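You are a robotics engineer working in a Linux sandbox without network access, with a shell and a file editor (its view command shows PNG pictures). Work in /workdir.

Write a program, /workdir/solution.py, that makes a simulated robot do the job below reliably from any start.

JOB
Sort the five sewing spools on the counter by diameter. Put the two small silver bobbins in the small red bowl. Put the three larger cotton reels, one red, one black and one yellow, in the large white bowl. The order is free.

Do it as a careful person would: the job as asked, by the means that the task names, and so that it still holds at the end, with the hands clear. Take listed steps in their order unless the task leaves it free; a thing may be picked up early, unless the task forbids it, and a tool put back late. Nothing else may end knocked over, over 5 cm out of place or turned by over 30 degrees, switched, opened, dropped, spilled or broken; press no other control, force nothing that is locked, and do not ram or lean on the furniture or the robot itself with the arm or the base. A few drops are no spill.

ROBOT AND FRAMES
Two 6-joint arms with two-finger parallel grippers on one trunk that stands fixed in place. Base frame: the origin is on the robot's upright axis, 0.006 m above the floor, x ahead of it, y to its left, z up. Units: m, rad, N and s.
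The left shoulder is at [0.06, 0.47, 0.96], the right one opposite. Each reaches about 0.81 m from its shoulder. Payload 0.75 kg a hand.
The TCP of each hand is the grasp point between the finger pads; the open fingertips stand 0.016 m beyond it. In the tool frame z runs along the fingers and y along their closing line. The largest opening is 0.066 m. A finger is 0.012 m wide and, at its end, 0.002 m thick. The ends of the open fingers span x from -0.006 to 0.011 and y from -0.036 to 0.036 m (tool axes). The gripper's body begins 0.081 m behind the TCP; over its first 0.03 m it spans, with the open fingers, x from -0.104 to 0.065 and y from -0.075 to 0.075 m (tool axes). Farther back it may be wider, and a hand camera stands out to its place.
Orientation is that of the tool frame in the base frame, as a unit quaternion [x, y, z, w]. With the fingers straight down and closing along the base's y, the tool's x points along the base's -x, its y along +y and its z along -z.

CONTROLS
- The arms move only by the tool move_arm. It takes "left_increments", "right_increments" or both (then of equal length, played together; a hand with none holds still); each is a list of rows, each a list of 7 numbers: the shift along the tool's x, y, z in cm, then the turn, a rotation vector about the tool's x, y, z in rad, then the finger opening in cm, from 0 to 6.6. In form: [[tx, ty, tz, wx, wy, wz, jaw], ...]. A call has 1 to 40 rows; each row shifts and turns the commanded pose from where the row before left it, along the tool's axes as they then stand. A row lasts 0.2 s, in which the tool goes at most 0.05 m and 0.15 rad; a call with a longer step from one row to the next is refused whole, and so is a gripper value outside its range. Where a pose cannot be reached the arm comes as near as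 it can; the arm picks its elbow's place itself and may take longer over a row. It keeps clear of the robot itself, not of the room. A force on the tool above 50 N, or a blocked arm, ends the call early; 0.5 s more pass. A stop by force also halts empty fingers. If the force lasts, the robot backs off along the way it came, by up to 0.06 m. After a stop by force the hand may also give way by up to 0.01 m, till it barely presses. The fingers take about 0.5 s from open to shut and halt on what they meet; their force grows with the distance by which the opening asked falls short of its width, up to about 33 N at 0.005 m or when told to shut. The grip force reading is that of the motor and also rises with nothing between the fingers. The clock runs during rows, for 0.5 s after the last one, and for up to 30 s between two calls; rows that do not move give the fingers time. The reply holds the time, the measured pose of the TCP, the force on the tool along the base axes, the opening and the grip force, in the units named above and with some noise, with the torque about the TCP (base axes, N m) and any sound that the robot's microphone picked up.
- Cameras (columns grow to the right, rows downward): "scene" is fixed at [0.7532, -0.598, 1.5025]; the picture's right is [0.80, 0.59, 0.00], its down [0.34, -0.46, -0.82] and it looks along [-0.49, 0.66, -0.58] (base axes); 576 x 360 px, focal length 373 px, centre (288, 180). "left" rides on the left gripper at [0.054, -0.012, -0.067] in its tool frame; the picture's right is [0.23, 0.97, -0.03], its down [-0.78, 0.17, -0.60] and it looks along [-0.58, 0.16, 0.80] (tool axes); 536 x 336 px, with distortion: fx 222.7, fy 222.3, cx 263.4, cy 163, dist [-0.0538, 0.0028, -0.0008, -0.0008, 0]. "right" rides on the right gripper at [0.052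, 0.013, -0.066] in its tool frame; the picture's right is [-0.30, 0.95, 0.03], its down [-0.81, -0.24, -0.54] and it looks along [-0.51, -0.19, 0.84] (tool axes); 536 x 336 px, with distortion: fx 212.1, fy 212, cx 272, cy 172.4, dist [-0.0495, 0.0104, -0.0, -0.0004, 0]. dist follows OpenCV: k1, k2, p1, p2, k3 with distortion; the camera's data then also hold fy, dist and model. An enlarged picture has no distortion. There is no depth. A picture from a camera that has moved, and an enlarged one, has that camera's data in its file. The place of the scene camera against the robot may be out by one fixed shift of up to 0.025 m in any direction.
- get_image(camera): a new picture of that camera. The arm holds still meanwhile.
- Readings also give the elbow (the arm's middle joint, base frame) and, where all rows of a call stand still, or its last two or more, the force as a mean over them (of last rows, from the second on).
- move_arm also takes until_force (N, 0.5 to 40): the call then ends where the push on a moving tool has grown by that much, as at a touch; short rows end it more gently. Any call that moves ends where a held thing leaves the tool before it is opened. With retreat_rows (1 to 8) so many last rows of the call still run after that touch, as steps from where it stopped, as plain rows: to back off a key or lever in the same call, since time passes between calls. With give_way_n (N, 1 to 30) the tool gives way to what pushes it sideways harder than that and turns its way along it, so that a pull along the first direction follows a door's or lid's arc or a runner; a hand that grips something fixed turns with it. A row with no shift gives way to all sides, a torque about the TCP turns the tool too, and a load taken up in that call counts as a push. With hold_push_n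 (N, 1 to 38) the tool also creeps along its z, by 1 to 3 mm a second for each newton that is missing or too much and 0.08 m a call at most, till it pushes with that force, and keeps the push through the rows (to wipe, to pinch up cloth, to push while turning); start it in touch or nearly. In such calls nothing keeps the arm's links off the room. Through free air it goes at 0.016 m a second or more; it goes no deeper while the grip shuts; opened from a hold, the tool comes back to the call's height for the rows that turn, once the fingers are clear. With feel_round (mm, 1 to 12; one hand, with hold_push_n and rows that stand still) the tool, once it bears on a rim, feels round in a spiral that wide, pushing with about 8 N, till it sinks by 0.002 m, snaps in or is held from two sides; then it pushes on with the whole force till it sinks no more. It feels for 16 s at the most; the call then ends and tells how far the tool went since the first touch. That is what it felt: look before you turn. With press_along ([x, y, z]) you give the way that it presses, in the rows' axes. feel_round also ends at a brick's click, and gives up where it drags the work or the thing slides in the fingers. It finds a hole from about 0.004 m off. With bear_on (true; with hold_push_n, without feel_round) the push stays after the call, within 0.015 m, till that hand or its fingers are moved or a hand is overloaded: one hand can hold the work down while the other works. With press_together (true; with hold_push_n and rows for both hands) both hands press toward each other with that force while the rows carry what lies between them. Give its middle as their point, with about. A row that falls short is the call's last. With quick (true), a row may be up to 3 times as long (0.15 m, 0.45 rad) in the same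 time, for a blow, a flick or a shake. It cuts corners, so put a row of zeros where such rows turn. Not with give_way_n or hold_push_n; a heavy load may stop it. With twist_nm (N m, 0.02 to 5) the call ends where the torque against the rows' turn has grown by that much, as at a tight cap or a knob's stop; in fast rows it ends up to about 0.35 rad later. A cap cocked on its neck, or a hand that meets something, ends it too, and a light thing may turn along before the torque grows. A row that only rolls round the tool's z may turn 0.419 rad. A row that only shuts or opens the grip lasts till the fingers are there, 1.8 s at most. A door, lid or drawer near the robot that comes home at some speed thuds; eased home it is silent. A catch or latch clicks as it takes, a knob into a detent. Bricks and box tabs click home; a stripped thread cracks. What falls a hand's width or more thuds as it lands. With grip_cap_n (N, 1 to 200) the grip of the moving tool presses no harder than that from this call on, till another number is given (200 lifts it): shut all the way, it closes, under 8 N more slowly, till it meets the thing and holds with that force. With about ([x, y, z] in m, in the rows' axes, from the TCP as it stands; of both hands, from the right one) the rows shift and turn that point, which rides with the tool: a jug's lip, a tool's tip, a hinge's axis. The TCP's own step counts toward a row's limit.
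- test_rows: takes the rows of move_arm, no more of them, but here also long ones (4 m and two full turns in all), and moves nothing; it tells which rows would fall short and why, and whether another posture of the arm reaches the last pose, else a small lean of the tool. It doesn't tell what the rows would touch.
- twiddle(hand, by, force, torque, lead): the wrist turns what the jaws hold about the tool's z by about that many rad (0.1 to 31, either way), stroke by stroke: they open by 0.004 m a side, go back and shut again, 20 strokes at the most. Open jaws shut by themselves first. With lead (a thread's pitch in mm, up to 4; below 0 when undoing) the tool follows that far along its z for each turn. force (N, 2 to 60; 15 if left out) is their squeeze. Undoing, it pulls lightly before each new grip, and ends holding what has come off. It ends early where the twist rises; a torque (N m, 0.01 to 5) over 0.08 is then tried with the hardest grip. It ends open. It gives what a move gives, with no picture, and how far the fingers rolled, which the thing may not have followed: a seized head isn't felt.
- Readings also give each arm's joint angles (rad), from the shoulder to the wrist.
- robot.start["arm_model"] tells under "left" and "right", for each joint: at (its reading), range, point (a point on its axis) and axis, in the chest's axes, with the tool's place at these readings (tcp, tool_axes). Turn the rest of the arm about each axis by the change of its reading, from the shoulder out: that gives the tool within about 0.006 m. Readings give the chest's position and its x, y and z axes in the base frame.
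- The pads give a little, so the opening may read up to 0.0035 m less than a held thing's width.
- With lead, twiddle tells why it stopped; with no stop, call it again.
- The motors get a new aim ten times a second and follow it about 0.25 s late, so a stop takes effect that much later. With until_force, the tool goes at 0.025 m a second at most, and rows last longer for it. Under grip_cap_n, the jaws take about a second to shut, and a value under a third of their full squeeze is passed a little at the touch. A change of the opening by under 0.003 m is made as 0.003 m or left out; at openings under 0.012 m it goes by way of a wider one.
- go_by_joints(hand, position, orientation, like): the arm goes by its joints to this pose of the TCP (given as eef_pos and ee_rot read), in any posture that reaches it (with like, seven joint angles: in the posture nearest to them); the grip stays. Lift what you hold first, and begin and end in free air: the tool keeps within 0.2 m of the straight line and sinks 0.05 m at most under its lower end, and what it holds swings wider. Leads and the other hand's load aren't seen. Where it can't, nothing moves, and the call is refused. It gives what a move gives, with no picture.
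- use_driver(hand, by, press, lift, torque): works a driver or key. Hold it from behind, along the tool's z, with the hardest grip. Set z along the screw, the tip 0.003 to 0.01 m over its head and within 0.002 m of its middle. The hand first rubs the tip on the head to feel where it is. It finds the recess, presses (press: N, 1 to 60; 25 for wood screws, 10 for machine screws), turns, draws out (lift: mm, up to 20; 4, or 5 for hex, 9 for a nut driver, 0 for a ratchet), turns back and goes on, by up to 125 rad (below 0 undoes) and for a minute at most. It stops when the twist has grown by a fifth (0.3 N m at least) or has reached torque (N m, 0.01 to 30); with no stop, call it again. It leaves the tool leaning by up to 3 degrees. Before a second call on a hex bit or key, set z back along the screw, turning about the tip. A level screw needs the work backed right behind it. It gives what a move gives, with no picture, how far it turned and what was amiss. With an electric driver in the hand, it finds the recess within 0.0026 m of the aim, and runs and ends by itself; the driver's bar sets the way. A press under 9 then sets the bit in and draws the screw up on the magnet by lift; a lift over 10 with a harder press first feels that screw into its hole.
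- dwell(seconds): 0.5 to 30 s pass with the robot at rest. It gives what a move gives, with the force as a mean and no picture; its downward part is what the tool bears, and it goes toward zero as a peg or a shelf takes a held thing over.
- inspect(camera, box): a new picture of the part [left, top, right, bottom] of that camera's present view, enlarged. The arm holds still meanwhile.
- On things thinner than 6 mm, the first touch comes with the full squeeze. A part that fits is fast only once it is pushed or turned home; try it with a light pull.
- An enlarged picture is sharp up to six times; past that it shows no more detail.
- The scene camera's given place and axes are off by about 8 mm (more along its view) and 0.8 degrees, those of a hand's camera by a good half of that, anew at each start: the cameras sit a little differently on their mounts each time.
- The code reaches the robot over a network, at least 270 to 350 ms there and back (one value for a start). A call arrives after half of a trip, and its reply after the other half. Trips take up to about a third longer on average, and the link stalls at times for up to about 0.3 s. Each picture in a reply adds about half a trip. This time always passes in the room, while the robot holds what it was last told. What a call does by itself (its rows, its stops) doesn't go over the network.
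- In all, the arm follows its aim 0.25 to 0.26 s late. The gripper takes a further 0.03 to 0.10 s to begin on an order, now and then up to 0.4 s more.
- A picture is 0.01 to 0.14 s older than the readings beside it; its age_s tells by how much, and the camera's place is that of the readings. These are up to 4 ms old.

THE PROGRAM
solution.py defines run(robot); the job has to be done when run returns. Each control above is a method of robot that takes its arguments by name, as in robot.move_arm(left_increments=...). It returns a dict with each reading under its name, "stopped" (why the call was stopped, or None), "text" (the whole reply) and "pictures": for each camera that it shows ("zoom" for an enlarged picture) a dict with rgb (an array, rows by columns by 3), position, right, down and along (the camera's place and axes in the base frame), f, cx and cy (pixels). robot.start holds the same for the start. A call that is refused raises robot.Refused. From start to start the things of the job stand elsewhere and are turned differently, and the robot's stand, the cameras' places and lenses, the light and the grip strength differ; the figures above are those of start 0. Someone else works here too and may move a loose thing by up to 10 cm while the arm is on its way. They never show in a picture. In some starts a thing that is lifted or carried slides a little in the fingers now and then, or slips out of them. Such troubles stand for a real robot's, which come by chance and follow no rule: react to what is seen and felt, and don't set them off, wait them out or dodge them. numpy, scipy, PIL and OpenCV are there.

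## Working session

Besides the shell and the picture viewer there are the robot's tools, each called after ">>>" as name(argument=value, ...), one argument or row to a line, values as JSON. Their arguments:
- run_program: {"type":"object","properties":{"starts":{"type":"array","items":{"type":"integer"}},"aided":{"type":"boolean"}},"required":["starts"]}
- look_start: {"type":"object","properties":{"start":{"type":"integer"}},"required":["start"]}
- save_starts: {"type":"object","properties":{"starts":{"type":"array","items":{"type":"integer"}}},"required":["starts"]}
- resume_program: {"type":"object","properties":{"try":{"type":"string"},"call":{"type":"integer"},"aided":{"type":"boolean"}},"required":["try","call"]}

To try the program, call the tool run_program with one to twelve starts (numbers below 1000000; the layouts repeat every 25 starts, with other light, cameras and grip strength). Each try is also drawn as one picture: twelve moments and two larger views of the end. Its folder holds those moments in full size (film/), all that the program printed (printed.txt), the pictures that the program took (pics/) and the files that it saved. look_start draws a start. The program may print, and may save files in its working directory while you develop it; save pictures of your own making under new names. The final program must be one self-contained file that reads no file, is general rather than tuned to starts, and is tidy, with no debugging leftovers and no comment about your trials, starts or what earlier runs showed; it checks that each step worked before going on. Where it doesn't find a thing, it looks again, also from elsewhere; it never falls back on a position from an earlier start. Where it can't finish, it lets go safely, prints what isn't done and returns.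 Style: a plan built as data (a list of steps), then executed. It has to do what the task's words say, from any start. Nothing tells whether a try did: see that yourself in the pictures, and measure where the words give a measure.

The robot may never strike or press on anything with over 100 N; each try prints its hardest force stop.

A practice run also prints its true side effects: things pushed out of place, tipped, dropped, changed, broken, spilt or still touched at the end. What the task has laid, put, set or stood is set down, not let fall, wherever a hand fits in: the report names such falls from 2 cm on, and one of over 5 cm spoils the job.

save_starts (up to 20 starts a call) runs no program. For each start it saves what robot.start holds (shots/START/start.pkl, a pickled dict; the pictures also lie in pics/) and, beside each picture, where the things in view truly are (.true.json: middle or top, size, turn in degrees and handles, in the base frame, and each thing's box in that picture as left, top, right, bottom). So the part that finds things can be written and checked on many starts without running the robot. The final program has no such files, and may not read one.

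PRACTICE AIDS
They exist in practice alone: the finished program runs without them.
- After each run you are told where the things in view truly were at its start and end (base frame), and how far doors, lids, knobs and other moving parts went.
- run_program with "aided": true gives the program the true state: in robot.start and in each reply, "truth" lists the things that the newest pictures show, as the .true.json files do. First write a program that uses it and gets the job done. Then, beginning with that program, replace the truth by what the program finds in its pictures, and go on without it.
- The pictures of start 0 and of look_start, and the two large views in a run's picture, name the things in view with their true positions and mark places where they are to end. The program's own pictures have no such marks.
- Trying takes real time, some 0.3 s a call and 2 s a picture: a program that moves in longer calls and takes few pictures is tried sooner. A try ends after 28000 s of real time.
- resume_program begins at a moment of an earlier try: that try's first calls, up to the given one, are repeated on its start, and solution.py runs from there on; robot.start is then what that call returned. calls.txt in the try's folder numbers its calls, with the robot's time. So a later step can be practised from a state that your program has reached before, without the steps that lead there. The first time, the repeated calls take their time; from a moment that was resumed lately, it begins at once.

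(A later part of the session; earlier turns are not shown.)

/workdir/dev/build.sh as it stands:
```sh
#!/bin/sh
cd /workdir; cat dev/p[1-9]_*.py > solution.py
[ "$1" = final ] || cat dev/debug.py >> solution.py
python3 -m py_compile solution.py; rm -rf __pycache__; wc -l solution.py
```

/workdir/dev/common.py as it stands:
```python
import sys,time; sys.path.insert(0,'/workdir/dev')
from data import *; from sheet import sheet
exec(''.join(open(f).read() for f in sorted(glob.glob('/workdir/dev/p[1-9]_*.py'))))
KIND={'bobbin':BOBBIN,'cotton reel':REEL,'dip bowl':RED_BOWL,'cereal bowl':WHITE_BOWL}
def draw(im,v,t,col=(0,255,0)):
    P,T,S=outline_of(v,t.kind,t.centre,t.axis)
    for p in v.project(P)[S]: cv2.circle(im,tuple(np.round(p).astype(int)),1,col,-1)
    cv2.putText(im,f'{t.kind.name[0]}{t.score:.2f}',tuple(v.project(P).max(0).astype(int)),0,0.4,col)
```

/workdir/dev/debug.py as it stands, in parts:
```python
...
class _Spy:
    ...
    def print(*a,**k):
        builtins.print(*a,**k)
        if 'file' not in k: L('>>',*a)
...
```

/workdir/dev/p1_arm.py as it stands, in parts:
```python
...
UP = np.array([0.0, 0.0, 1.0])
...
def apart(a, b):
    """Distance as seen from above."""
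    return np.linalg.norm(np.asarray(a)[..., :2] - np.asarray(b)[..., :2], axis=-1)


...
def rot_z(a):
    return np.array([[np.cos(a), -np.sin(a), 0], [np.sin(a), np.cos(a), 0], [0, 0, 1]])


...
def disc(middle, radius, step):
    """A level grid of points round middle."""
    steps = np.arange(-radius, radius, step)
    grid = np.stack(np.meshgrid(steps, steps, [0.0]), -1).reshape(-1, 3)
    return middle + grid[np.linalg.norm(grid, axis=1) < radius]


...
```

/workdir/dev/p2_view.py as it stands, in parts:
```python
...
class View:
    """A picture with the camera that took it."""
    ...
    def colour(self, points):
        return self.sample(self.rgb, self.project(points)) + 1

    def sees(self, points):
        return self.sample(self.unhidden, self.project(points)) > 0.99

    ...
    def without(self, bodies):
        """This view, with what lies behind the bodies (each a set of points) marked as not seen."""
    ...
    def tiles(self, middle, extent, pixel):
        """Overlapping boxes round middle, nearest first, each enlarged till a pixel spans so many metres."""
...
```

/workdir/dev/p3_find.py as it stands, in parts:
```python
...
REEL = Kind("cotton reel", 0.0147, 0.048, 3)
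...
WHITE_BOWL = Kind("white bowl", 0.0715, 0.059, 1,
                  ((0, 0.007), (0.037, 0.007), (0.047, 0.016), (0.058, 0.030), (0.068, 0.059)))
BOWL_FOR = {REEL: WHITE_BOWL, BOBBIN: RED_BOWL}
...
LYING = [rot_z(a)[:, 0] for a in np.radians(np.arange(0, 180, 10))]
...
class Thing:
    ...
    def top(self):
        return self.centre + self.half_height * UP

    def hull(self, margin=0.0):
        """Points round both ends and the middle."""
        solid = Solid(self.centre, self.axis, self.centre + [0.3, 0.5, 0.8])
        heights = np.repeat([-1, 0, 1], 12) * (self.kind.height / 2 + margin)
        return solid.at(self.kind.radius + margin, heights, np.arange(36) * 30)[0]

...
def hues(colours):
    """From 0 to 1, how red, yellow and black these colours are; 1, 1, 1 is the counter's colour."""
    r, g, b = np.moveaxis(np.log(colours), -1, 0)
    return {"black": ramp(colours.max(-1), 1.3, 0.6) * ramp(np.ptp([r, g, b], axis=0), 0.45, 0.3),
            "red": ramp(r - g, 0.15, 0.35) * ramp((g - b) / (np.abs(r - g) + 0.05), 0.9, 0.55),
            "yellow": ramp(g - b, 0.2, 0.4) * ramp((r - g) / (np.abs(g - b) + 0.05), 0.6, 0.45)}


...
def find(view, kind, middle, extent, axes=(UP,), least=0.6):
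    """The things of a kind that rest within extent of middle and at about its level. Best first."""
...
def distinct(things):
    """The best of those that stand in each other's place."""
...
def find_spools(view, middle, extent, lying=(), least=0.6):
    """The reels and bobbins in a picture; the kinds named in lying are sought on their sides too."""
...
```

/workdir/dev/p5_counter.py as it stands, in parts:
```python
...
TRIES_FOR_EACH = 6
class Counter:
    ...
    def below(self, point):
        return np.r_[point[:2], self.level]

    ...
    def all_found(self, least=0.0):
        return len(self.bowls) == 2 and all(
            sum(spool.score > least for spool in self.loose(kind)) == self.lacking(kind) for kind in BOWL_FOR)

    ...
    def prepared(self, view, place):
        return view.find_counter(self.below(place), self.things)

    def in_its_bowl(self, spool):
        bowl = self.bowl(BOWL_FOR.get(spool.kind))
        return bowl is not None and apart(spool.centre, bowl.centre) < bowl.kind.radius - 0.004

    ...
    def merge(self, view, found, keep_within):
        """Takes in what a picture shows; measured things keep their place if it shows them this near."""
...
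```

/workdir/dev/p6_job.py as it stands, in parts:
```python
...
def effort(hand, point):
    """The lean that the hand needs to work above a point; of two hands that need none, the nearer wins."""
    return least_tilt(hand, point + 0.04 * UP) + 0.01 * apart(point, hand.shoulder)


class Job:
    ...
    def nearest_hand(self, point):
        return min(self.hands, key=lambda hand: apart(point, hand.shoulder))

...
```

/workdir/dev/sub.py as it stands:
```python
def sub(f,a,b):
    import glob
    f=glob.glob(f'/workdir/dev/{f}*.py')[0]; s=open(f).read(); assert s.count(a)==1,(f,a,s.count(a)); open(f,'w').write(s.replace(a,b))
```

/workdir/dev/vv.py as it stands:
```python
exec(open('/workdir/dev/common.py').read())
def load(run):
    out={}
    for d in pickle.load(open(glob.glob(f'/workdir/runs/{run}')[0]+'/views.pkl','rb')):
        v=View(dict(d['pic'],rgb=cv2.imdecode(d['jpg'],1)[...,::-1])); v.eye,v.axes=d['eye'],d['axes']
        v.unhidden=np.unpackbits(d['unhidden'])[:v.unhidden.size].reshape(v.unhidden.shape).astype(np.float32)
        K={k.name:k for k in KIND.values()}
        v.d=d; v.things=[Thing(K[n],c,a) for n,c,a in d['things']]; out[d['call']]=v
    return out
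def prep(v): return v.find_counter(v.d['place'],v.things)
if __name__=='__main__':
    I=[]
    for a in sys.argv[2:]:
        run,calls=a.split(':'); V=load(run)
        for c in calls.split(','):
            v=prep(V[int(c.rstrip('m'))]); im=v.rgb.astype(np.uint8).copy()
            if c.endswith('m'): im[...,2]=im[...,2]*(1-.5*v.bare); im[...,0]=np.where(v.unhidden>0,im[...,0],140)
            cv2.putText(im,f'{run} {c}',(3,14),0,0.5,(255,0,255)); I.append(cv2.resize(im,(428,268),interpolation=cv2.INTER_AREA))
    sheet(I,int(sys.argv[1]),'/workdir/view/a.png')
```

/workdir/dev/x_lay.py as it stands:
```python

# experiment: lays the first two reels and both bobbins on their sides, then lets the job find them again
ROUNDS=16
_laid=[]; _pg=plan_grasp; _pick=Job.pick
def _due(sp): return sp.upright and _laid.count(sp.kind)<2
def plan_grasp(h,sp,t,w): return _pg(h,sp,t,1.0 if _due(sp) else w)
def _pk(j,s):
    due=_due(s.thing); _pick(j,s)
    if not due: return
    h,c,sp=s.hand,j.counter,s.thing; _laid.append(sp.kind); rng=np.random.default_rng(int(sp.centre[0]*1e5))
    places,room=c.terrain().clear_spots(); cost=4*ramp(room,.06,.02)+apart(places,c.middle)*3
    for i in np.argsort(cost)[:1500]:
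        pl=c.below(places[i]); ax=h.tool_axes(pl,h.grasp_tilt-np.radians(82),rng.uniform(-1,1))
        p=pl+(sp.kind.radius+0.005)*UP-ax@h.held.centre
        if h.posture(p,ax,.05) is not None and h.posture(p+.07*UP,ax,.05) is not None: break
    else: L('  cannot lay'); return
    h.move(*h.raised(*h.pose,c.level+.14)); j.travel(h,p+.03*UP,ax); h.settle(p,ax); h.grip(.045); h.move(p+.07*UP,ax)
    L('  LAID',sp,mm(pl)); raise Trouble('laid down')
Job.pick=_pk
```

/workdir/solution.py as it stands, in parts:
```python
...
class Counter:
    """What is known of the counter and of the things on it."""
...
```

```bash
cd /workdir/dev; python3 - <<'E'
from sub import sub
sub('p3','''            fallen = find(view, kind, middle, extent, LYING, least)
            found = distinct(found + [thing for thing in fallen if all(
                other.score < 0.7 or apart(thing.centre, other.centre) > 2 * kind.radius for other in found)])
''','''            rest = view.without(thing.hull() for thing in found if thing.score > 0.7)
            found = distinct(found + find(rest, kind, middle, extent, LYING, max(least, 0.62)))
''')
sub('p2','''    def project_edges(self, points, tangents):''','''    def at_height(self, point, height):
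        """The point on the same line of sight at this height."""
        return self.eye + (point - self.eye) * (height - self.eye[2]) / (point[2] - self.eye[2])

    def project_edges(self, points, tangents):''')
sub('p5','''            sight = seen.centre - view.eye
            seen.centre = view.eye + sight * (self.level + seen.half_height - view.eye[2]) / sight[2]
''','''            seen.centre = view.at_height(seen.centre, self.level + seen.half_height)
''')
sub('p5','''        scene = View(self.robot.get_image(camera="scene")["pictures"]["scene"])
        for offset in (0, -0.35, 0.35):
            place = self.below(self.ahead + [0, offset, 0])
            self.prepared(scene, place)
            for kind in BOWL_FOR.values():
                self.merge(scene, find(scene, kind, place, 0.45, least=0.5)[:1], 0.04)
        for box in scene.tiles(self.middle, 0.4, 0.0008):
            if self.all_found(0.65):
                break
            tile = self.prepared(View(self.robot.inspect(camera="scene", box=box)["pictures"]["zoom"]), self.middle)
            self.merge(tile, find_spools(tile, self.middle, 0.42, self.fallen, 0.56), 0.04)
''','''        scene, found = View(self.robot.get_image(camera="scene")["pictures"]["scene"]), []
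        for offset in (0, -0.35, 0.35):
            place = self.below(self.ahead + [0, offset, 0])
            self.prepared(scene, place)
            for kind in BOWL_FOR.values():
                found += find(scene, kind, place, 0.45, least=0.5)[:1]
        shifts = [bowl.centre - scene.at_height(seen.centre, bowl.centre[2])
                  for bowl, seen in product(self.bowls, found) if bowl.measured and seen.kind is bowl.kind]
        scene.eye += min((shift for shift in shifts if np.linalg.norm(shift) < 0.1), key=np.linalg.norm, default=0)
        self.merge(scene, found, 0.04)
        for box in scene.tiles(self.middle, 0.4, 0.0008):
            if self.all_found(0.65):
                break
            tile = View(self.robot.inspect(camera="scene", box=box)["pictures"]["zoom"])
            tile.eye = scene.eye
            self.merge(tile, find_spools(self.prepared(tile, self.middle), self.middle, 0.42, self.fallen, 0.56), 0.04)
''')
sub('p5','''        """Looks for the bowls in the scene picture, and for the spools in enlarged parts of it."""''','''        """Looks for the bowls in the scene picture, and for the spools in enlarged parts of it.

        Bowls that have been measured show by how much the camera's given place is out."""''')
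sub('p5','''        spools = [thing for thing in self.things if thing.kind is kind and len(thing.failed) < TRIES_FOR_EACH]''','''        spools = [thing for thing in self.things
                  if thing.kind is kind and len(thing.failed) < TRIES_FOR_EACH and not self.in_its_bowl(thing)]''')
sub('p5','''        self.things = [other for other in self.things if other is thing or other.kind is not thing.kind
                       or apart(other.centre, thing.centre) > 1.4 * thing.kind.radius]
''','''        self.things = [other for other in self.things if other is thing or not (
            self.in_its_bowl(other)
            or (other.kind is thing.kind and apart(other.centre, thing.centre) < 1.4 * thing.kind.radius))]
''')
sub('p5','''        new, missed = list(found), [spool''','''        for seen in found:
            seen.centre = zoom.at_height(seen.centre, max(seen.centre[2], floor[2] + seen.half_height - 0.002))
        new, missed = list(found), [spool''')
sub('p5','''            spool.measured = spool.measured and not uncovered.sees(spool.top)
''','''            spool.measured = ((spool.measured and not uncovered.sees(spool.top))
                              or (kind is REEL and shows_thread(uncovered, spool.centre, bowl)))
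''')
sub('p3','''def support(view,''','''def shows_thread(view, place, bowl):
    """Whether the colour of a reel shows near a place in a bowl."""
    points = disc(place, 0.03, 0.002)
    inside = view.sees(points) & (apart(view.at_height(points, bowl.top[2]), bowl.centre) < 0.9 * bowl.kind.radius)
    return any(((share > 0.9) & inside).mean() > 0.12 for share in hues(view.colour(points) / view.grey).values())


def support(view,''')
sub('p2','''    def at_height(self, point, height):
        """The point on the same line of sight at this height."""
        return self.eye + (point - self.eye) * (height - self.eye[2]) / (point[2] - self.eye[2])''','''    def at_height(self, points, height):
        """The points on the same lines of sight at this height."""
        return self.eye + (points - self.eye) * (height - self.eye[2]) / (points[..., 2:] - self.eye[2])''')
sub('p4','release.position[2] + 0.01:','release.position[2] + 0.017:')
sub('p6','''            for spool in sorted(spools, key=lambda spool: effort(self.nearest_hand(spool.top), spool.top)):''','''            spools.sort(key=lambda spool: (not spool.upright, effort(self.nearest_hand(spool.top), spool.top)))
            for spool in spools:''')
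E
cd ..; cat > /tmp/t2.py <<'E'
import sys; sys.path.insert(0,'/workdir/dev')
from vv import *
import collections
for f in sorted(glob.glob('/workdir/runs/01[1235]_*/views.pkl')):
  run=f.split('/')[-2]; o=[]
  for c,v in load(run).items():
    if 'count_in' not in v.d['by']: continue
    b=[t for t in v.things if t.kind is WHITE_BOWL and apart(t.centre,v.d['place'])<.001]
    if not b: continue
    prep(v); v.crowded=True; b=b[0]
    F=find(v,REEL,v.d['place']+.007*UP,.043,least=.62); u=v.without(t.hull() for t in F)
    best=0
    for a in range(6):
        pl=b.centre+.021*rot_z(a*1.05)[:,0]; points = disc(pl, 0.03, 0.002)
        inside = u.sees(points) & (apart(u.at_height(points, b.top[2]), b.centre) < 0.9 * b.kind.radius)
        best=max(best,*[((s > 0.9) & inside).mean() for s in hues(u.colour(points) / u.grey).values()])
    n=sum(t['name']=='cotton reel' and apart(t['centre'],b.centre)<.06 for t in v.d['truth'])
    o.append(f'{len(F)}/{n}:{best:.2f}')
  print(run,*o[:9])
E
python3 /tmp/t2.py
```

```text
011_start10 0/0:0.00 1/1:0.00 2/2:0.00 3/3:0.04 3/3:0.04
011_start3 0/0:0.00 1/1:0.00 2/2:0.00 3/3:0.06 3/3:0.06
011_start4 0/0:0.00 1/1:0.00 2/2:0.00 3/3:0.03 3/3:0.03
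011_start5 0/0:0.00 1/1:0.00 2/2:0.01 3/3:0.02 3/3:0.04
011_start8 0/0:0.00 1/1:0.00 2/2:0.00 3/3:0.01 3/3:0.00
012_start1 0/0:0.00 0/0:0.00 1/1:0.00 2/2:0.00 3/3:0.01
012_start12 0/0:0.00 0/0:0.00 1/1:0.00 2/2:0.00 3/3:0.01
012_start2 0/0:0.00 1/1:0.00 2/2:0.00 3/3:0.00
012_start21 0/0:0.00 1/1:0.00 2/2:0.00 3/3:0.04
012_start29 0/0:0.00 0/0:0.00 0/0:0.00 0/0:0.00 0/0:0.00 0/0:0.00 0/0:0.00 0/0:0.00
012_start7 0/0:0.00 1/1:0.00 1/1:0.00 2/2:0.00 3/3:0.03
013_start11 0/0:0.00 1/1:0.00 2/2:0.00 3/3:0.03
013_start13 0/0:0.00 1/1:0.00 2/2:0.00 3/3:0.02
013_start2 0/0:0.00 1/1:0.00 2/2:0.00 3/3:0.00
013_start29 0/0:0.00 1/1:0.00 2/2:0.00 3/3:0.01
013_start6 0/0:0.00 1/1:0.00 2/2:0.00 3/3:0.01
013_start9 0/0:0.00 1/1:0.00 1/1:0.00 2/2:0.00 3/3:0.01
015_start20 0/0:0.00 0/1:0.34 0/2:0.30 1/3:0.44
015_start22 0/0:0.00 0/1:0.39 0/2:0.67
015_start23 0/0:0.00 1/1:0.00 2/2:0.00 2/2:0.00 2/3:0.33 1/3:0.30
```

```bash
cd /workdir/dev; sed -i 's/inside).mean() > 0.12/inside).mean() > 0.16/' p3_find.py; sed 's/np.radians(82)/np.radians(90)/; s/sp.kind.radius+0.005/sp.kind.radius+0.002/; s/h.grip(.045)/h.grip(.03); h.grip(.066)/; s/ROUNDS=16/ROUNDS=18/' x_lay.py > x_lay2.py; cat >> x_lay2.py <<'E'
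_lack=Counter.lacking
Counter.lacking=lambda c,k: 0 if k is REEL else _lack(c,k)
E
./build.sh; cat x_lay2.py >> ../solution.py
```

```text
1559 solution.py
```

>>> run_program(
  starts=[16,19,24,17],
  aided=true,
)

```text
start 16: the program ran to its end; ended at 534 s after 223 calls; force stops 0; side effects: none; picture: runs/016_start16/film.png
truly, at the start (base frame, m): bobbin middle [0.347, 0.116, 0.924], turned -144.0 degrees; dip bowl middle [0.429, -0.145, 0.938], turned 13.0 degrees; bobbin middle [0.471, 0.212, 0.924], turned -45.0 degrees; cotton reel middle [0.56, 0.108, 0.942], turned 78.0 degrees; cereal bowl middle [0.42, 0.385, 0.947], turned 132.0 degrees; cotton reel middle [0.487, 0.038, 0.942], turned 138.0 degrees; cotton reel middle [0.548, 0.049, 0.942], turned 67.0 degrees; batter jug middle [0.653, -0.463, 0.968], turned 120.0 degrees; egg middle [0.57, -0.195, 0.954], turned 132.0 degrees; egg middle [0.607, -0.233, 0.954], turned -176.0 degrees; milk jug middle [0.644, 0.314, 0.965], turned 144.0 degrees
truly, at the end (base frame, m): bobbin middle [0.434, -0.135, 0.935], turned 39.0 degrees; dip bowl middle [0.445, -0.129, 0.938], turned 29.0 degrees; bobbin middle [0.454, -0.121, 0.931], turned -89.0 degrees; cotton reel middle [0.56, 0.108, 0.942], turned 78.0 degrees; cereal bowl middle [0.42, 0.385, 0.947], turned 132.0 degrees; cotton reel middle [0.487, 0.038, 0.942], turned 138.0 degrees; cotton reel middle [0.548, 0.049, 0.942], turned 67.0 degrees; single origin pod middle [0.61, 0.501, 0.937], turned -150.0 degrees; decaf pod middle [0.61, 0.547, 0.937], turned 170.0 degrees; intense pod middle [0.61, 0.593, 0.937], turned 130.0 degrees; batter jug middle [0.653, -0.463, 0.968], turned 120.0 degrees; mild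 pod middle [0.61, 0.639, 0.937], turned 90.0 degrees; single origin pod middle [0.656, 0.501, 0.937], turned 10.0 degrees; pod tray middle [0.633, 0.57, 0.924], turned -90.0 degrees; decaf pod middle [0.656, 0.547, 0.937], turned -30.0 degrees; milk jug middle [0.644, 0.314, 0.965], turned 144.0 degrees
truly, parts that move: baking cabinet top drawer slides from 0 (shut) to 420 (open) mm: 0 at the start, 0 to 0 on the way, 0 at the end
Step pick failed: the bobbin has been moved.
Step pick failed: the bobbin is not where it was thought to be.
Step pick failed: the bobbin is not where it was thought to be.
Step pick failed: the bobbin is not where it was thought to be.
Step pick failed: the left arm does not reach there.
Step pick failed: laid down.
Step check_grip failed: the right hand has lost the bobbin.
Step pick failed: laid down.
Step check_grip failed: the right hand has lost the bobbin.
calls 223 clock 533.9 cpu 159

start 19: the program ran to its end; ended at 606 s after 251 calls; force stops 0; side effects: milk jug tipped; spilled 197 ml or g; milk jug was pushed out of place; something was spilt; picture: runs/016_start19/film.png
truly, at the start (base frame, m): bobbin middle [0.436, 0.094, 0.908], turned -173.0 degrees; dip bowl middle [0.471, -0.137, 0.922], turned -179.0 degrees; bobbin middle [0.332, 0.178, 0.908], turned 56.0 degrees; cotton reel middle [0.379, 0.157, 0.926], turned 67.0 degrees; cereal bowl middle [0.434, 0.366, 0.932], turned 10.0 degrees; cotton reel middle [0.536, 0.05, 0.926], turned 57.0 degrees; cotton reel middle [0.544, 0.148, 0.926], turned -76.0 degrees; milk jug middle [0.576, 0.288, 0.95], turned -178.0 degrees; egg middle [0.577, -0.354, 0.938], turned -174.0 degrees; batter jug middle [0.607, -0.506, 0.952], turned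 117.0 degrees; egg middle [0.58, -0.3, 0.938], turned 137.0 degrees; egg middle [0.583, -0.247, 0.938], turned 85.0 degrees; egg tray middle [0.607, -0.303, 0.91], turned -93.0 degrees; egg middle [0.634, -0.304, 0.939], turned -73.0 degrees
truly, at the end (base frame, m): bobbin middle [0.482, -0.124, 0.915], turned 161.0 degrees; dip bowl middle [0.474, -0.132, 0.922], turned -178.0 degrees; bobbin middle [0.364, 0.027, 0.913], turned -58.0 degrees; cotton reel middle [0.353, 0.157, 0.917], turned 92.0 degrees; cereal bowl middle [0.432, 0.367, 0.932], turned 10.0 degrees; cotton reel middle [0.536, 0.05, 0.926], turned 57.0 degrees; cotton reel middle [0.544, 0.148, 0.926], turned -76.0 degrees; mild pod middle [0.54, 0.587, 0.921], turned 130.0 degrees; intense pod middle [0.57, 0.552, 0.921], turned 170.0 degrees; egg middle [0.577, -0.354, 0.938], turned -174.0 degrees; batter jug middle [0.607, -0.506, 0.952], turned 117.0 degrees; decaf pod middle [0.599, 0.517, 0.921], turned -150.0 degrees; mild pod middle [0.575, 0.617, 0.921], turned -70.0 degrees; egg middle [0.58, -0.3, 0.938], turned 137.0 degrees; intense pod middle [0.605, 0.582, 0.921], turned -30.0 degrees; pod tray middle [0.602, 0.55, 0.908], turned -50.0 degrees
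truly, parts that move: baking cabinet top drawer slides from 0 (shut) to 420 (open) mm: 0 at the start, 0 to 0 on the way, 0 at the end
Step pick failed: laid down.
Step check_grip failed: the left hand has lost the bobbin.
Step pick failed: laid down.
Step check_grip failed: the left hand has lost the bobbin.
Step pick failed: the right hand missed the bobbin.
Step pick failed: the right hand missed the bobbin.
Step pick failed: the bobbin is not where it was thought to be.
Step pick failed: the bobbin is not where it was thought to be.
Step pick failed: the bobbin is not where it was thought to be.
Step pick failed: the bobbin is not where it was thought to be.
Step pick failed: the bobbin is not where it was thought to be.
Step pick failed: the bobbin is not where it was thought to be.
Step pick failed: the right hand missed the bobbin.
Not done: 1 bobbin(s) not seen in the red bowl.
calls 251 clock 605.4 cpu 168

start 24: the program ran to its end; ended at 327 s after 138 calls; force stops 0; side effects: none; picture: runs/016_start24/film.png
truly, at the start (base frame, m): bobbin middle [0.459, -0.049, 0.921], turned -61.0 degrees; dip bowl middle [0.551, -0.207, 0.936], turned -48.0 degrees; bobbin middle [0.428, 0.188, 0.921], turned 169.0 degrees; cotton reel middle [0.559, -0.037, 0.939], turned 23.0 degrees; cereal bowl middle [0.518, 0.377, 0.945], turned -8.0 degrees; cotton reel middle [0.464, 0.069, 0.939], turned 134.0 degrees; cotton reel middle [0.611, 0.041, 0.939], turned -130.0 degrees; egg middle [0.669, -0.402, 0.952], turned -162.0 degrees; egg middle [0.662, -0.349, 0.951], turned 148.0 degrees; orange half middle [0.687, 0.134, 0.94], turned 150.0 degrees; egg middle [0.654, -0.296, 0.951], turned 96.0 degrees
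truly, at the end (base frame, m): bobbin middle [0.566, -0.182, 0.928], turned -142.0 degrees; dip bowl middle [0.558, -0.187, 0.936], turned -46.0 degrees; bobbin middle [0.451, 0.229, 0.926], turned -65.0 degrees; cotton reel middle [0.559, -0.037, 0.939], turned 23.0 degrees; cereal bowl middle [0.519, 0.38, 0.945], turned -10.0 degrees; cotton reel middle [0.464, 0.069, 0.939], turned 134.0 degrees; cotton reel middle [0.611, 0.041, 0.939], turned -130.0 degrees; mild pod middle [0.609, 0.54, 0.934], turned 109.0 degrees; intense pod middle [0.624, 0.497, 0.934], turned 149.0 degrees; decaf pod middle [0.639, 0.453, 0.934], turned -171.0 degrees; single origin pod middle [0.654, 0.41, 0.934], turned -131.0 degrees; mild pod middle [0.652, 0.555, 0.934], turned -91.0 degrees; pod tray middle [0.653, 0.483, 0.921], turned -71.0 degrees; intense pod middle [0.667, 0.512, 0.934], turned -51.0 degrees; egg middle [0.669, -0.402, 0.952], turned -162.0 degrees; egg middle [0.662, -0.349, 0.951], turned 148.0 degrees
truly, parts that move: baking cabinet top drawer slides from 0 (shut) to 420 (open) mm: 74.7 at the start, 74.7 to 74.7 on the way, 74.7 at the end
Step pick failed: laid down.
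Step check_grip failed: the left hand has lost the bobbin.
Step pick failed: laid down.
Step check_grip failed: the right hand has lost the bobbin.
Not done: 1 bobbin(s) not seen in the red bowl.
calls 138 clock 326.4 cpu 104

start 17: the program ran to its end; ended at 253 s after 117 calls; force stops 0; side effects: none; picture: runs/016_start17/film.png
truly, at the start (base frame, m): bobbin middle [0.492, -0.033, 0.914], turned -121.0 degrees; dip bowl middle [0.451, -0.237, 0.929], turned 5.0 degrees; bobbin middle [0.466, 0.067, 0.914], turned 151.0 degrees; cotton reel middle [0.661, 0.157, 0.933], turned 170.0 degrees; cereal bowl middle [0.438, 0.26, 0.938], turned 109.0 degrees; cotton reel middle [0.532, 0.117, 0.933], turned -10.0 degrees; cotton reel middle [0.427, 0.089, 0.933], turned 102.0 degrees; batter jug middle [0.601, -0.544, 0.959], turned 115.0 degrees; egg middle [0.615, -0.378, 0.945], turned -176.0 degrees; egg middle [0.62, -0.325, 0.945], turned 134.0 degrees; milk jug middle [0.668, 0.27, 0.956], turned -148.0 degrees; egg middle [0.625, -0.272, 0.944], turned 83.0 degrees; egg tray middle [0.647, -0.328, 0.916], turned -95.0 degrees
truly, at the end (base frame, m): bobbin middle [0.454, -0.224, 0.921], turned -129.0 degrees; dip bowl middle [0.451, -0.23, 0.929], turned 11.0 degrees; bobbin middle [0.439, -0.239, 0.921], turned 111.0 degrees; cotton reel middle [0.661, 0.157, 0.933], turned 170.0 degrees; cereal bowl middle [0.438, 0.26, 0.938], turned 109.0 degrees; cotton reel middle [0.532, 0.117, 0.933], turned -10.0 degrees; cotton reel middle [0.425, 0.088, 0.933], turned 102.0 degrees; batter jug middle [0.601, -0.544, 0.959], turned 115.0 degrees; egg middle [0.615, -0.378, 0.945], turned -176.0 degrees; mild pod middle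 [0.616, 0.532, 0.927], turned 97.0 degrees; intense pod middle [0.622, 0.486, 0.927], turned 137.0 degrees; decaf pod middle [0.627, 0.44, 0.927], turned 177.0 degrees; single origin pod middle [0.633, 0.395, 0.927], turned -143.0 degrees; egg middle [0.62, -0.325, 0.945], turned 134.0 degrees; pod tray middle [0.648, 0.466, 0.914], turned -83.0 degrees; mild pod middle [0.662, 0.537, 0.927], turned -103.0 degrees
Step pick failed: laid down.
Step check_grip failed: the right hand has lost the bobbin.
Step pick failed: the bobbin is not where it was thought to be.
calls 117 clock 253.0 cpu 64
```

```bash
cd /workdir; grep -v -e known -e scene: -e 'in bowl: $' runs/016_start19/log.txt | cut -c1-150 | sed -n '6,92p'; cat > dev/when.py <<'E'
import sys,pickle,numpy as np
V=pickle.load(open(f'/workdir/runs/{sys.argv[1]}/views.pkl','rb')); last={}
for d in V:
    for t in d['truth']:
        if t['name'] in sys.argv[2:]:
            k=t['name']; c=np.array(t['centre'])
            if k in last and np.linalg.norm(c-last[k][1])>.003: print(k,'between',last[k][0],d['call'],last[k][1],c,t['tilt'])
            last[k]=d['call'],c
E
python3 dev/when.py 016_start19 'milk jug' 'cereal bowl' 'dip bowl'
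```

```text
[18 38s] LOOK_OVER left None None [0.4 0.1 0.9]
[20 48s] PICK left bob [322. 172. 918.] s0.57 e right None
[23 53s]   seen bob [331. 178. 906.] s0.92 err[-0.8 -0.5 -2.1] t0 level 900.1 skew [ 0.1  0.9 -0. ]
[23 53s]   grasp tilt 50 swing 10 open 44 cost 2.04 at [326. 182. 918.]
[27 62s]   seen bob [328. 177. 905.] s0.92 err[-4.  -0.6 -3.3] t0 level 898.9 skew [0.  1.8 0.4]
[30 76s]   settled [-1.  -0.4  0.8] [ 0.3  0.3 -0.3]
[32 80s]   took 19.5 [ 5.6 -0.  14.2]
[35 89s]   carried at 49.6 w 19.5
[36 91s]   settled [ 0.2 -0.7 -0.3] [-0.2 -0.1 -0.2]
[39 97s]   LAID bobbin [426.  226.1 898.9]
[39 97s] >> Step pick failed: laid down.
[40 98s] >> Step check_grip failed: the left hand has lost the bobbin.
[40 98s] LOOK_OVER left None None [0.4 0.2 0.9]
[43 103s] PICK left bob [426. 246. 905.] s0.72 e right None
[46 108s]   seen bob [430. 244. 906.] s0.91 err[-0.1 -0.9 -1.9] t0 level 900.1 skew [ 0.1  1.  -0. ]
[46 108s]   grasp tilt 45 swing 61 open 44 cost 2.59 at [425. 241. 919.]
[50 119s]   seen bob [430. 246. 905.] s0.91 err[-0.2  0.8 -3.1] t0 level 899.1 skew [-0.8  0.5  0.7]
[52 129s]   settled [-0.1 -0.6  1.6] [-0.2 -0.1  0.3]
[54 133s]   took 20.0 [ 6.1  0.  13.9]
[57 142s]   carried at 48.1 w 20.0
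[59 146s]   settled [0.6 0.2 0.5] [ 0.1 -0.1  0.3]
[62 151s]   LAID bobbin [426.  210.1 899.1]
[62 151s] >> Step pick failed: laid down.
[63 153s] >> Step check_grip failed: the left hand has lost the bobbin.
[63 153s] LOOK_OVER left None None [0.4 0.2 0.9]
[67 160s] PICK right bob [319. 130. 905.] s0.69 e None None
[72 171s]   seen bob [316. 129. 889.] s0.80 err[-120.    35.3  -18.6] t0 level 889.3 skew [-2.9  0.9  0. ]
[72 171s]   grasp tilt 25 swing 0 open 44 cost 0.38 at [315. 127. 903.]
[75 180s]   seen bob(lying) [318. 133. 892.] s0.80 err[-118.2   38.9  -15.9] t0 level 883.4 skew [-2.9  0.8  0. ]
[78 189s]   settled [ 0.8  1.6 11.7] [ 1.2 -0.5  0. ]
[80 195s] >> Step pick failed: the right hand missed the bobbin.
[80 195s] PICK left bob [457. 109. 895.] s0.72 e right None
[85 208s]   seen bob [437.  93. 908.] s0.94 err[ 1.2 -0.7  0.4] t0 level 900.8 skew [-0.4  1.  -0. ]
[85 208s]   grasp tilt 15 swing 0 open 44 cost 0.14 at [437.  93. 922.]
[88 216s]   seen bob [436.  93. 907.] s0.94 err[ 0.5 -0.6 -0.8] t0 level 900.9 skew [-0.6  1.2  0.3]
[90 222s]   settled [-0.7 -0.9  0.2] [-0.3 -0.3 -0.2]
[92 226s]   took 19.8 [ 3.  -0.  12.4]
[92 226s] SET_DOWN left bob [436.  93. 907.] s0.94 e right None
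[92 226s]   release tilt 15 swing 0 open 27 cost 0.80 at [381.  12. 921.]
[94 231s]   carried at 137.3 w 19.8
[95 231s]   held: true - thought (tool) [ 0.1  0.8 -1.7] tilt 0 thought 0
[95 231s]   release tilt 15 swing 0 open 27 cost 0.80 at [381.  12. 921.]
[96 236s]   carried at 40.9 w 19.8
[98 239s]   settled [-0.3 -0.9 -0.8] [-0.2 -0.1 -0.1]
[101 244s] PICK right bob [381.  11. 907.] s0.94 e None None
[106 257s]   seen bob [381.  12. 903.] s0.94 err[-0.1  0.5 -4.7] t0 level 886.6 skew [-3.7  0.3  0.2]
[106 257s]   grasp tilt 15 swing 0 open 44 cost 0.14 at [381.  12. 917.]
[109 264s]   seen bob [382.  12. 904.] s0.94 err[ 1.5  0.9 -4.5] t0 level 896.4 skew [-3.7 -0.1  0.4]
[111 271s]   settled [-0.3 -0.  -1. ] [-0.1 -0.1  0.2]
[113 276s]   took 19.8 [ 3.2  0.  12.3]
[113 276s] PUT right bob [382.  12. 904.] s0.94 e None None
[113 276s]   release tilt 15 swing 0 open 27 cost 1.49 at [ 514. -130.  923.]
[115 281s]   carried at 149.8 w 19.8
[116 281s]   held: true - thought (tool) [ 1.7  0.2 -3.1] tilt 0 thought 0
[117 281s]   seen red [ 472. -137.  919.] s0.99 err[ 0.5  0.4 -2.6] t0 level 896.7 skew [-3.7 -0.1  0.5]
[117 281s]   release tilt 15 swing 0 open 27 cost 1.48 at [ 482. -128.  923.]
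[118 286s]   carried at 164.0 w 19.8
[119 286s]   held: true - thought (tool) [ 2.1  0.6 -3.7] tilt 0 thought 0
[120 286s]   seen red [ 472. -135.  920.] s0.99 err[ 1.4  2.2 -2.1] t0 level 897.0 skew [-3.7  0.   0.5]
[120 286s]   release tilt 15 swing 0 open 27 cost 1.45 at [ 482. -127.  924.]
[122 294s]   carried at 45.2 w 19.8
[123 296s]   settled [-0.1  1.4  1.2] [0.2 0.  0. ]
[126 301s] CHECK_BOWL right red [ 472. -135.  920.] s0.9 None None
[130 306s]   seen red [ 474. -130.  920.] s0.99 err[ 0.4  2.3 -2.3] t0 level 897.2 skew [-3.7  0.1  0.6]
[131 306s]   in bowl: bob [ 480. -123.  917.] s0.94 err[-2.5  0.7  2.2] t0
[131 306s] PICK right bob [309. 121. 892.] s0.80 e None None
[134 314s]   seen bob [313. 128. 898.] s0.80 err[-113.9  -79.1  -14.5] t90 level 896.5 skew [-3.8  0.1  0.7]
[134 314s]   grasp tilt 25 swing 20 open 44 cost 0.42 at [313. 126. 911.]
[137 321s]   seen bob(lying) [310. 120. 906.] s0.80 err[-117.1  -87.    -6.5] t90 level 894.8 skew [-3.4  1.   0.1]
[137 321s]   grasp tilt 25 swing 36 open 44 cost 3.50 at [310. 118. 917.]
[143 333s]   seen bob [315. 116. 900.] s0.80 err[-112.1  -91.5  -11.8] t90 level 894.6 skew [-3.3 -0.   0.3]
[146 344s]   settled [-0.5  1.6  0.1] [-0.1 -0.1  0. ]
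[148 349s] >> Step pick failed: the right hand missed the bobbin.
[148 349s] PICK right bob [405. -88. 892.] s0.68 e None None
[155 359s] >> Step pick failed: the bobbin is not where it was thought to be.
[155 359s] PICK left bob [611. 240. 889.] s0.65 e right None
[162 375s] >> Step pick failed: the bobbin is not where it was thought to be.
[162 375s] PICK left bob(lying) [425. 207. 911.]  right None
[166 384s]   seen bob(lying) [428. 208. 910.] s0.83 err[ 1.   1.  -1.5] t90 level 900.8 skew [-0.6  1.2  0.3]
[166 384s]   grasp tilt 15 swing -33 open 36 cost 0.24 at [428. 208. 922.]
[169 392s]   seen bob(lying) [429. 207. 910.] s0.83 err[ 1.6 -0.1 -1.8] t90 level 900.4 skew [-0.4  0.7  0. ]
[171 401s]   settled [-0.3  0.6  0.9] [-0.1  0.1 -0.1]
[173 405s]   took 11.2 [2.1 0.  9.5]
[173 405s] SET_DOWN left bob(lying) [429. 207. 910.]  right None
[173 405s]   release tilt 15 swing 0 open 18 cost 0.76 at [369.  19. 921.]
[175 411s]   carried at 140.3 w 11.2
[176 411s]   held: true - thought (tool) [ 0.8  1.1 -3.3] tilt 90 thought 89
milk jug between 50 67 [0.576 0.288 0.95 ] [0.614 0.349 0.929] 88
dip bowl between 120 129 [ 0.471 -0.137  0.922] [ 0.474 -0.132  0.922] 0
```

```bash
cd /workdir && cat dev/build.sh && ls dev runs | head -150 && wc -l dev/p*.py
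```

```text
#!/bin/sh
cd /workdir; cat dev/p[1-9]_*.py > solution.py
[ "$1" = final ] || cat dev/debug.py >> solution.py
python3 -m py_compile solution.py; rm -rf __pycache__; wc -l solution.py
dev:
__pycache__
build.sh
camoff.pkl
camshift.pkl
collect.py
common.py
data.py
debug.py
det.pkl
ends.sh
fing.py
fitj.py
fitj2.py
jd.pkl
jd.py
kin.py
lib0.py
mont.py
p1_arm.py
p2_view.py
p3_find.py
p4_hand.py
p5_counter.py
p6_job.py
plot.py
sheet.py
show.py
sub.py
t_all.py
t_bowl.py
t_bowls.py
t_cling.py
t_det.py
t_err.py
t_fing.py
t_rel.py
t_show.py
truth.py
vv.py
when.py
x_drop.py
x_lay.py
x_lay2.py
x_stick.py

runs:
003_start0
004_start0
005_start4
005_start5
005_start9
006_start1
006_start21
007_start0
007_start10
007_start12
007_start14
007_start2
007_start3
007_start39
007_start5
007_start7
007_start8
008_start0
009_start0
009_start15
009_start18
009_start4
009_start9
010_start0
010_start15
010_start18
010_start4
010_start9
011_start0
011_start10
011_start3
011_start4
011_start5
011_start8
012_start1
012_start12
012_start2
012_start21
012_start29
012_start7
013_start11
013_start13
013_start2
013_start29
013_start6
013_start9
014_start14
014_start16
014_start17
014_start19
015_start20
015_start22
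015_start23
016_start16
016_start17
016_start19
016_start24
  218 dev/p1_arm.py
  217 dev/p2_view.py
  261 dev/p3_find.py
  320 dev/p4_hand.py
  193 dev/p5_counter.py
  283 dev/p6_job.py
   13 dev/plot.py
 1505 total
```

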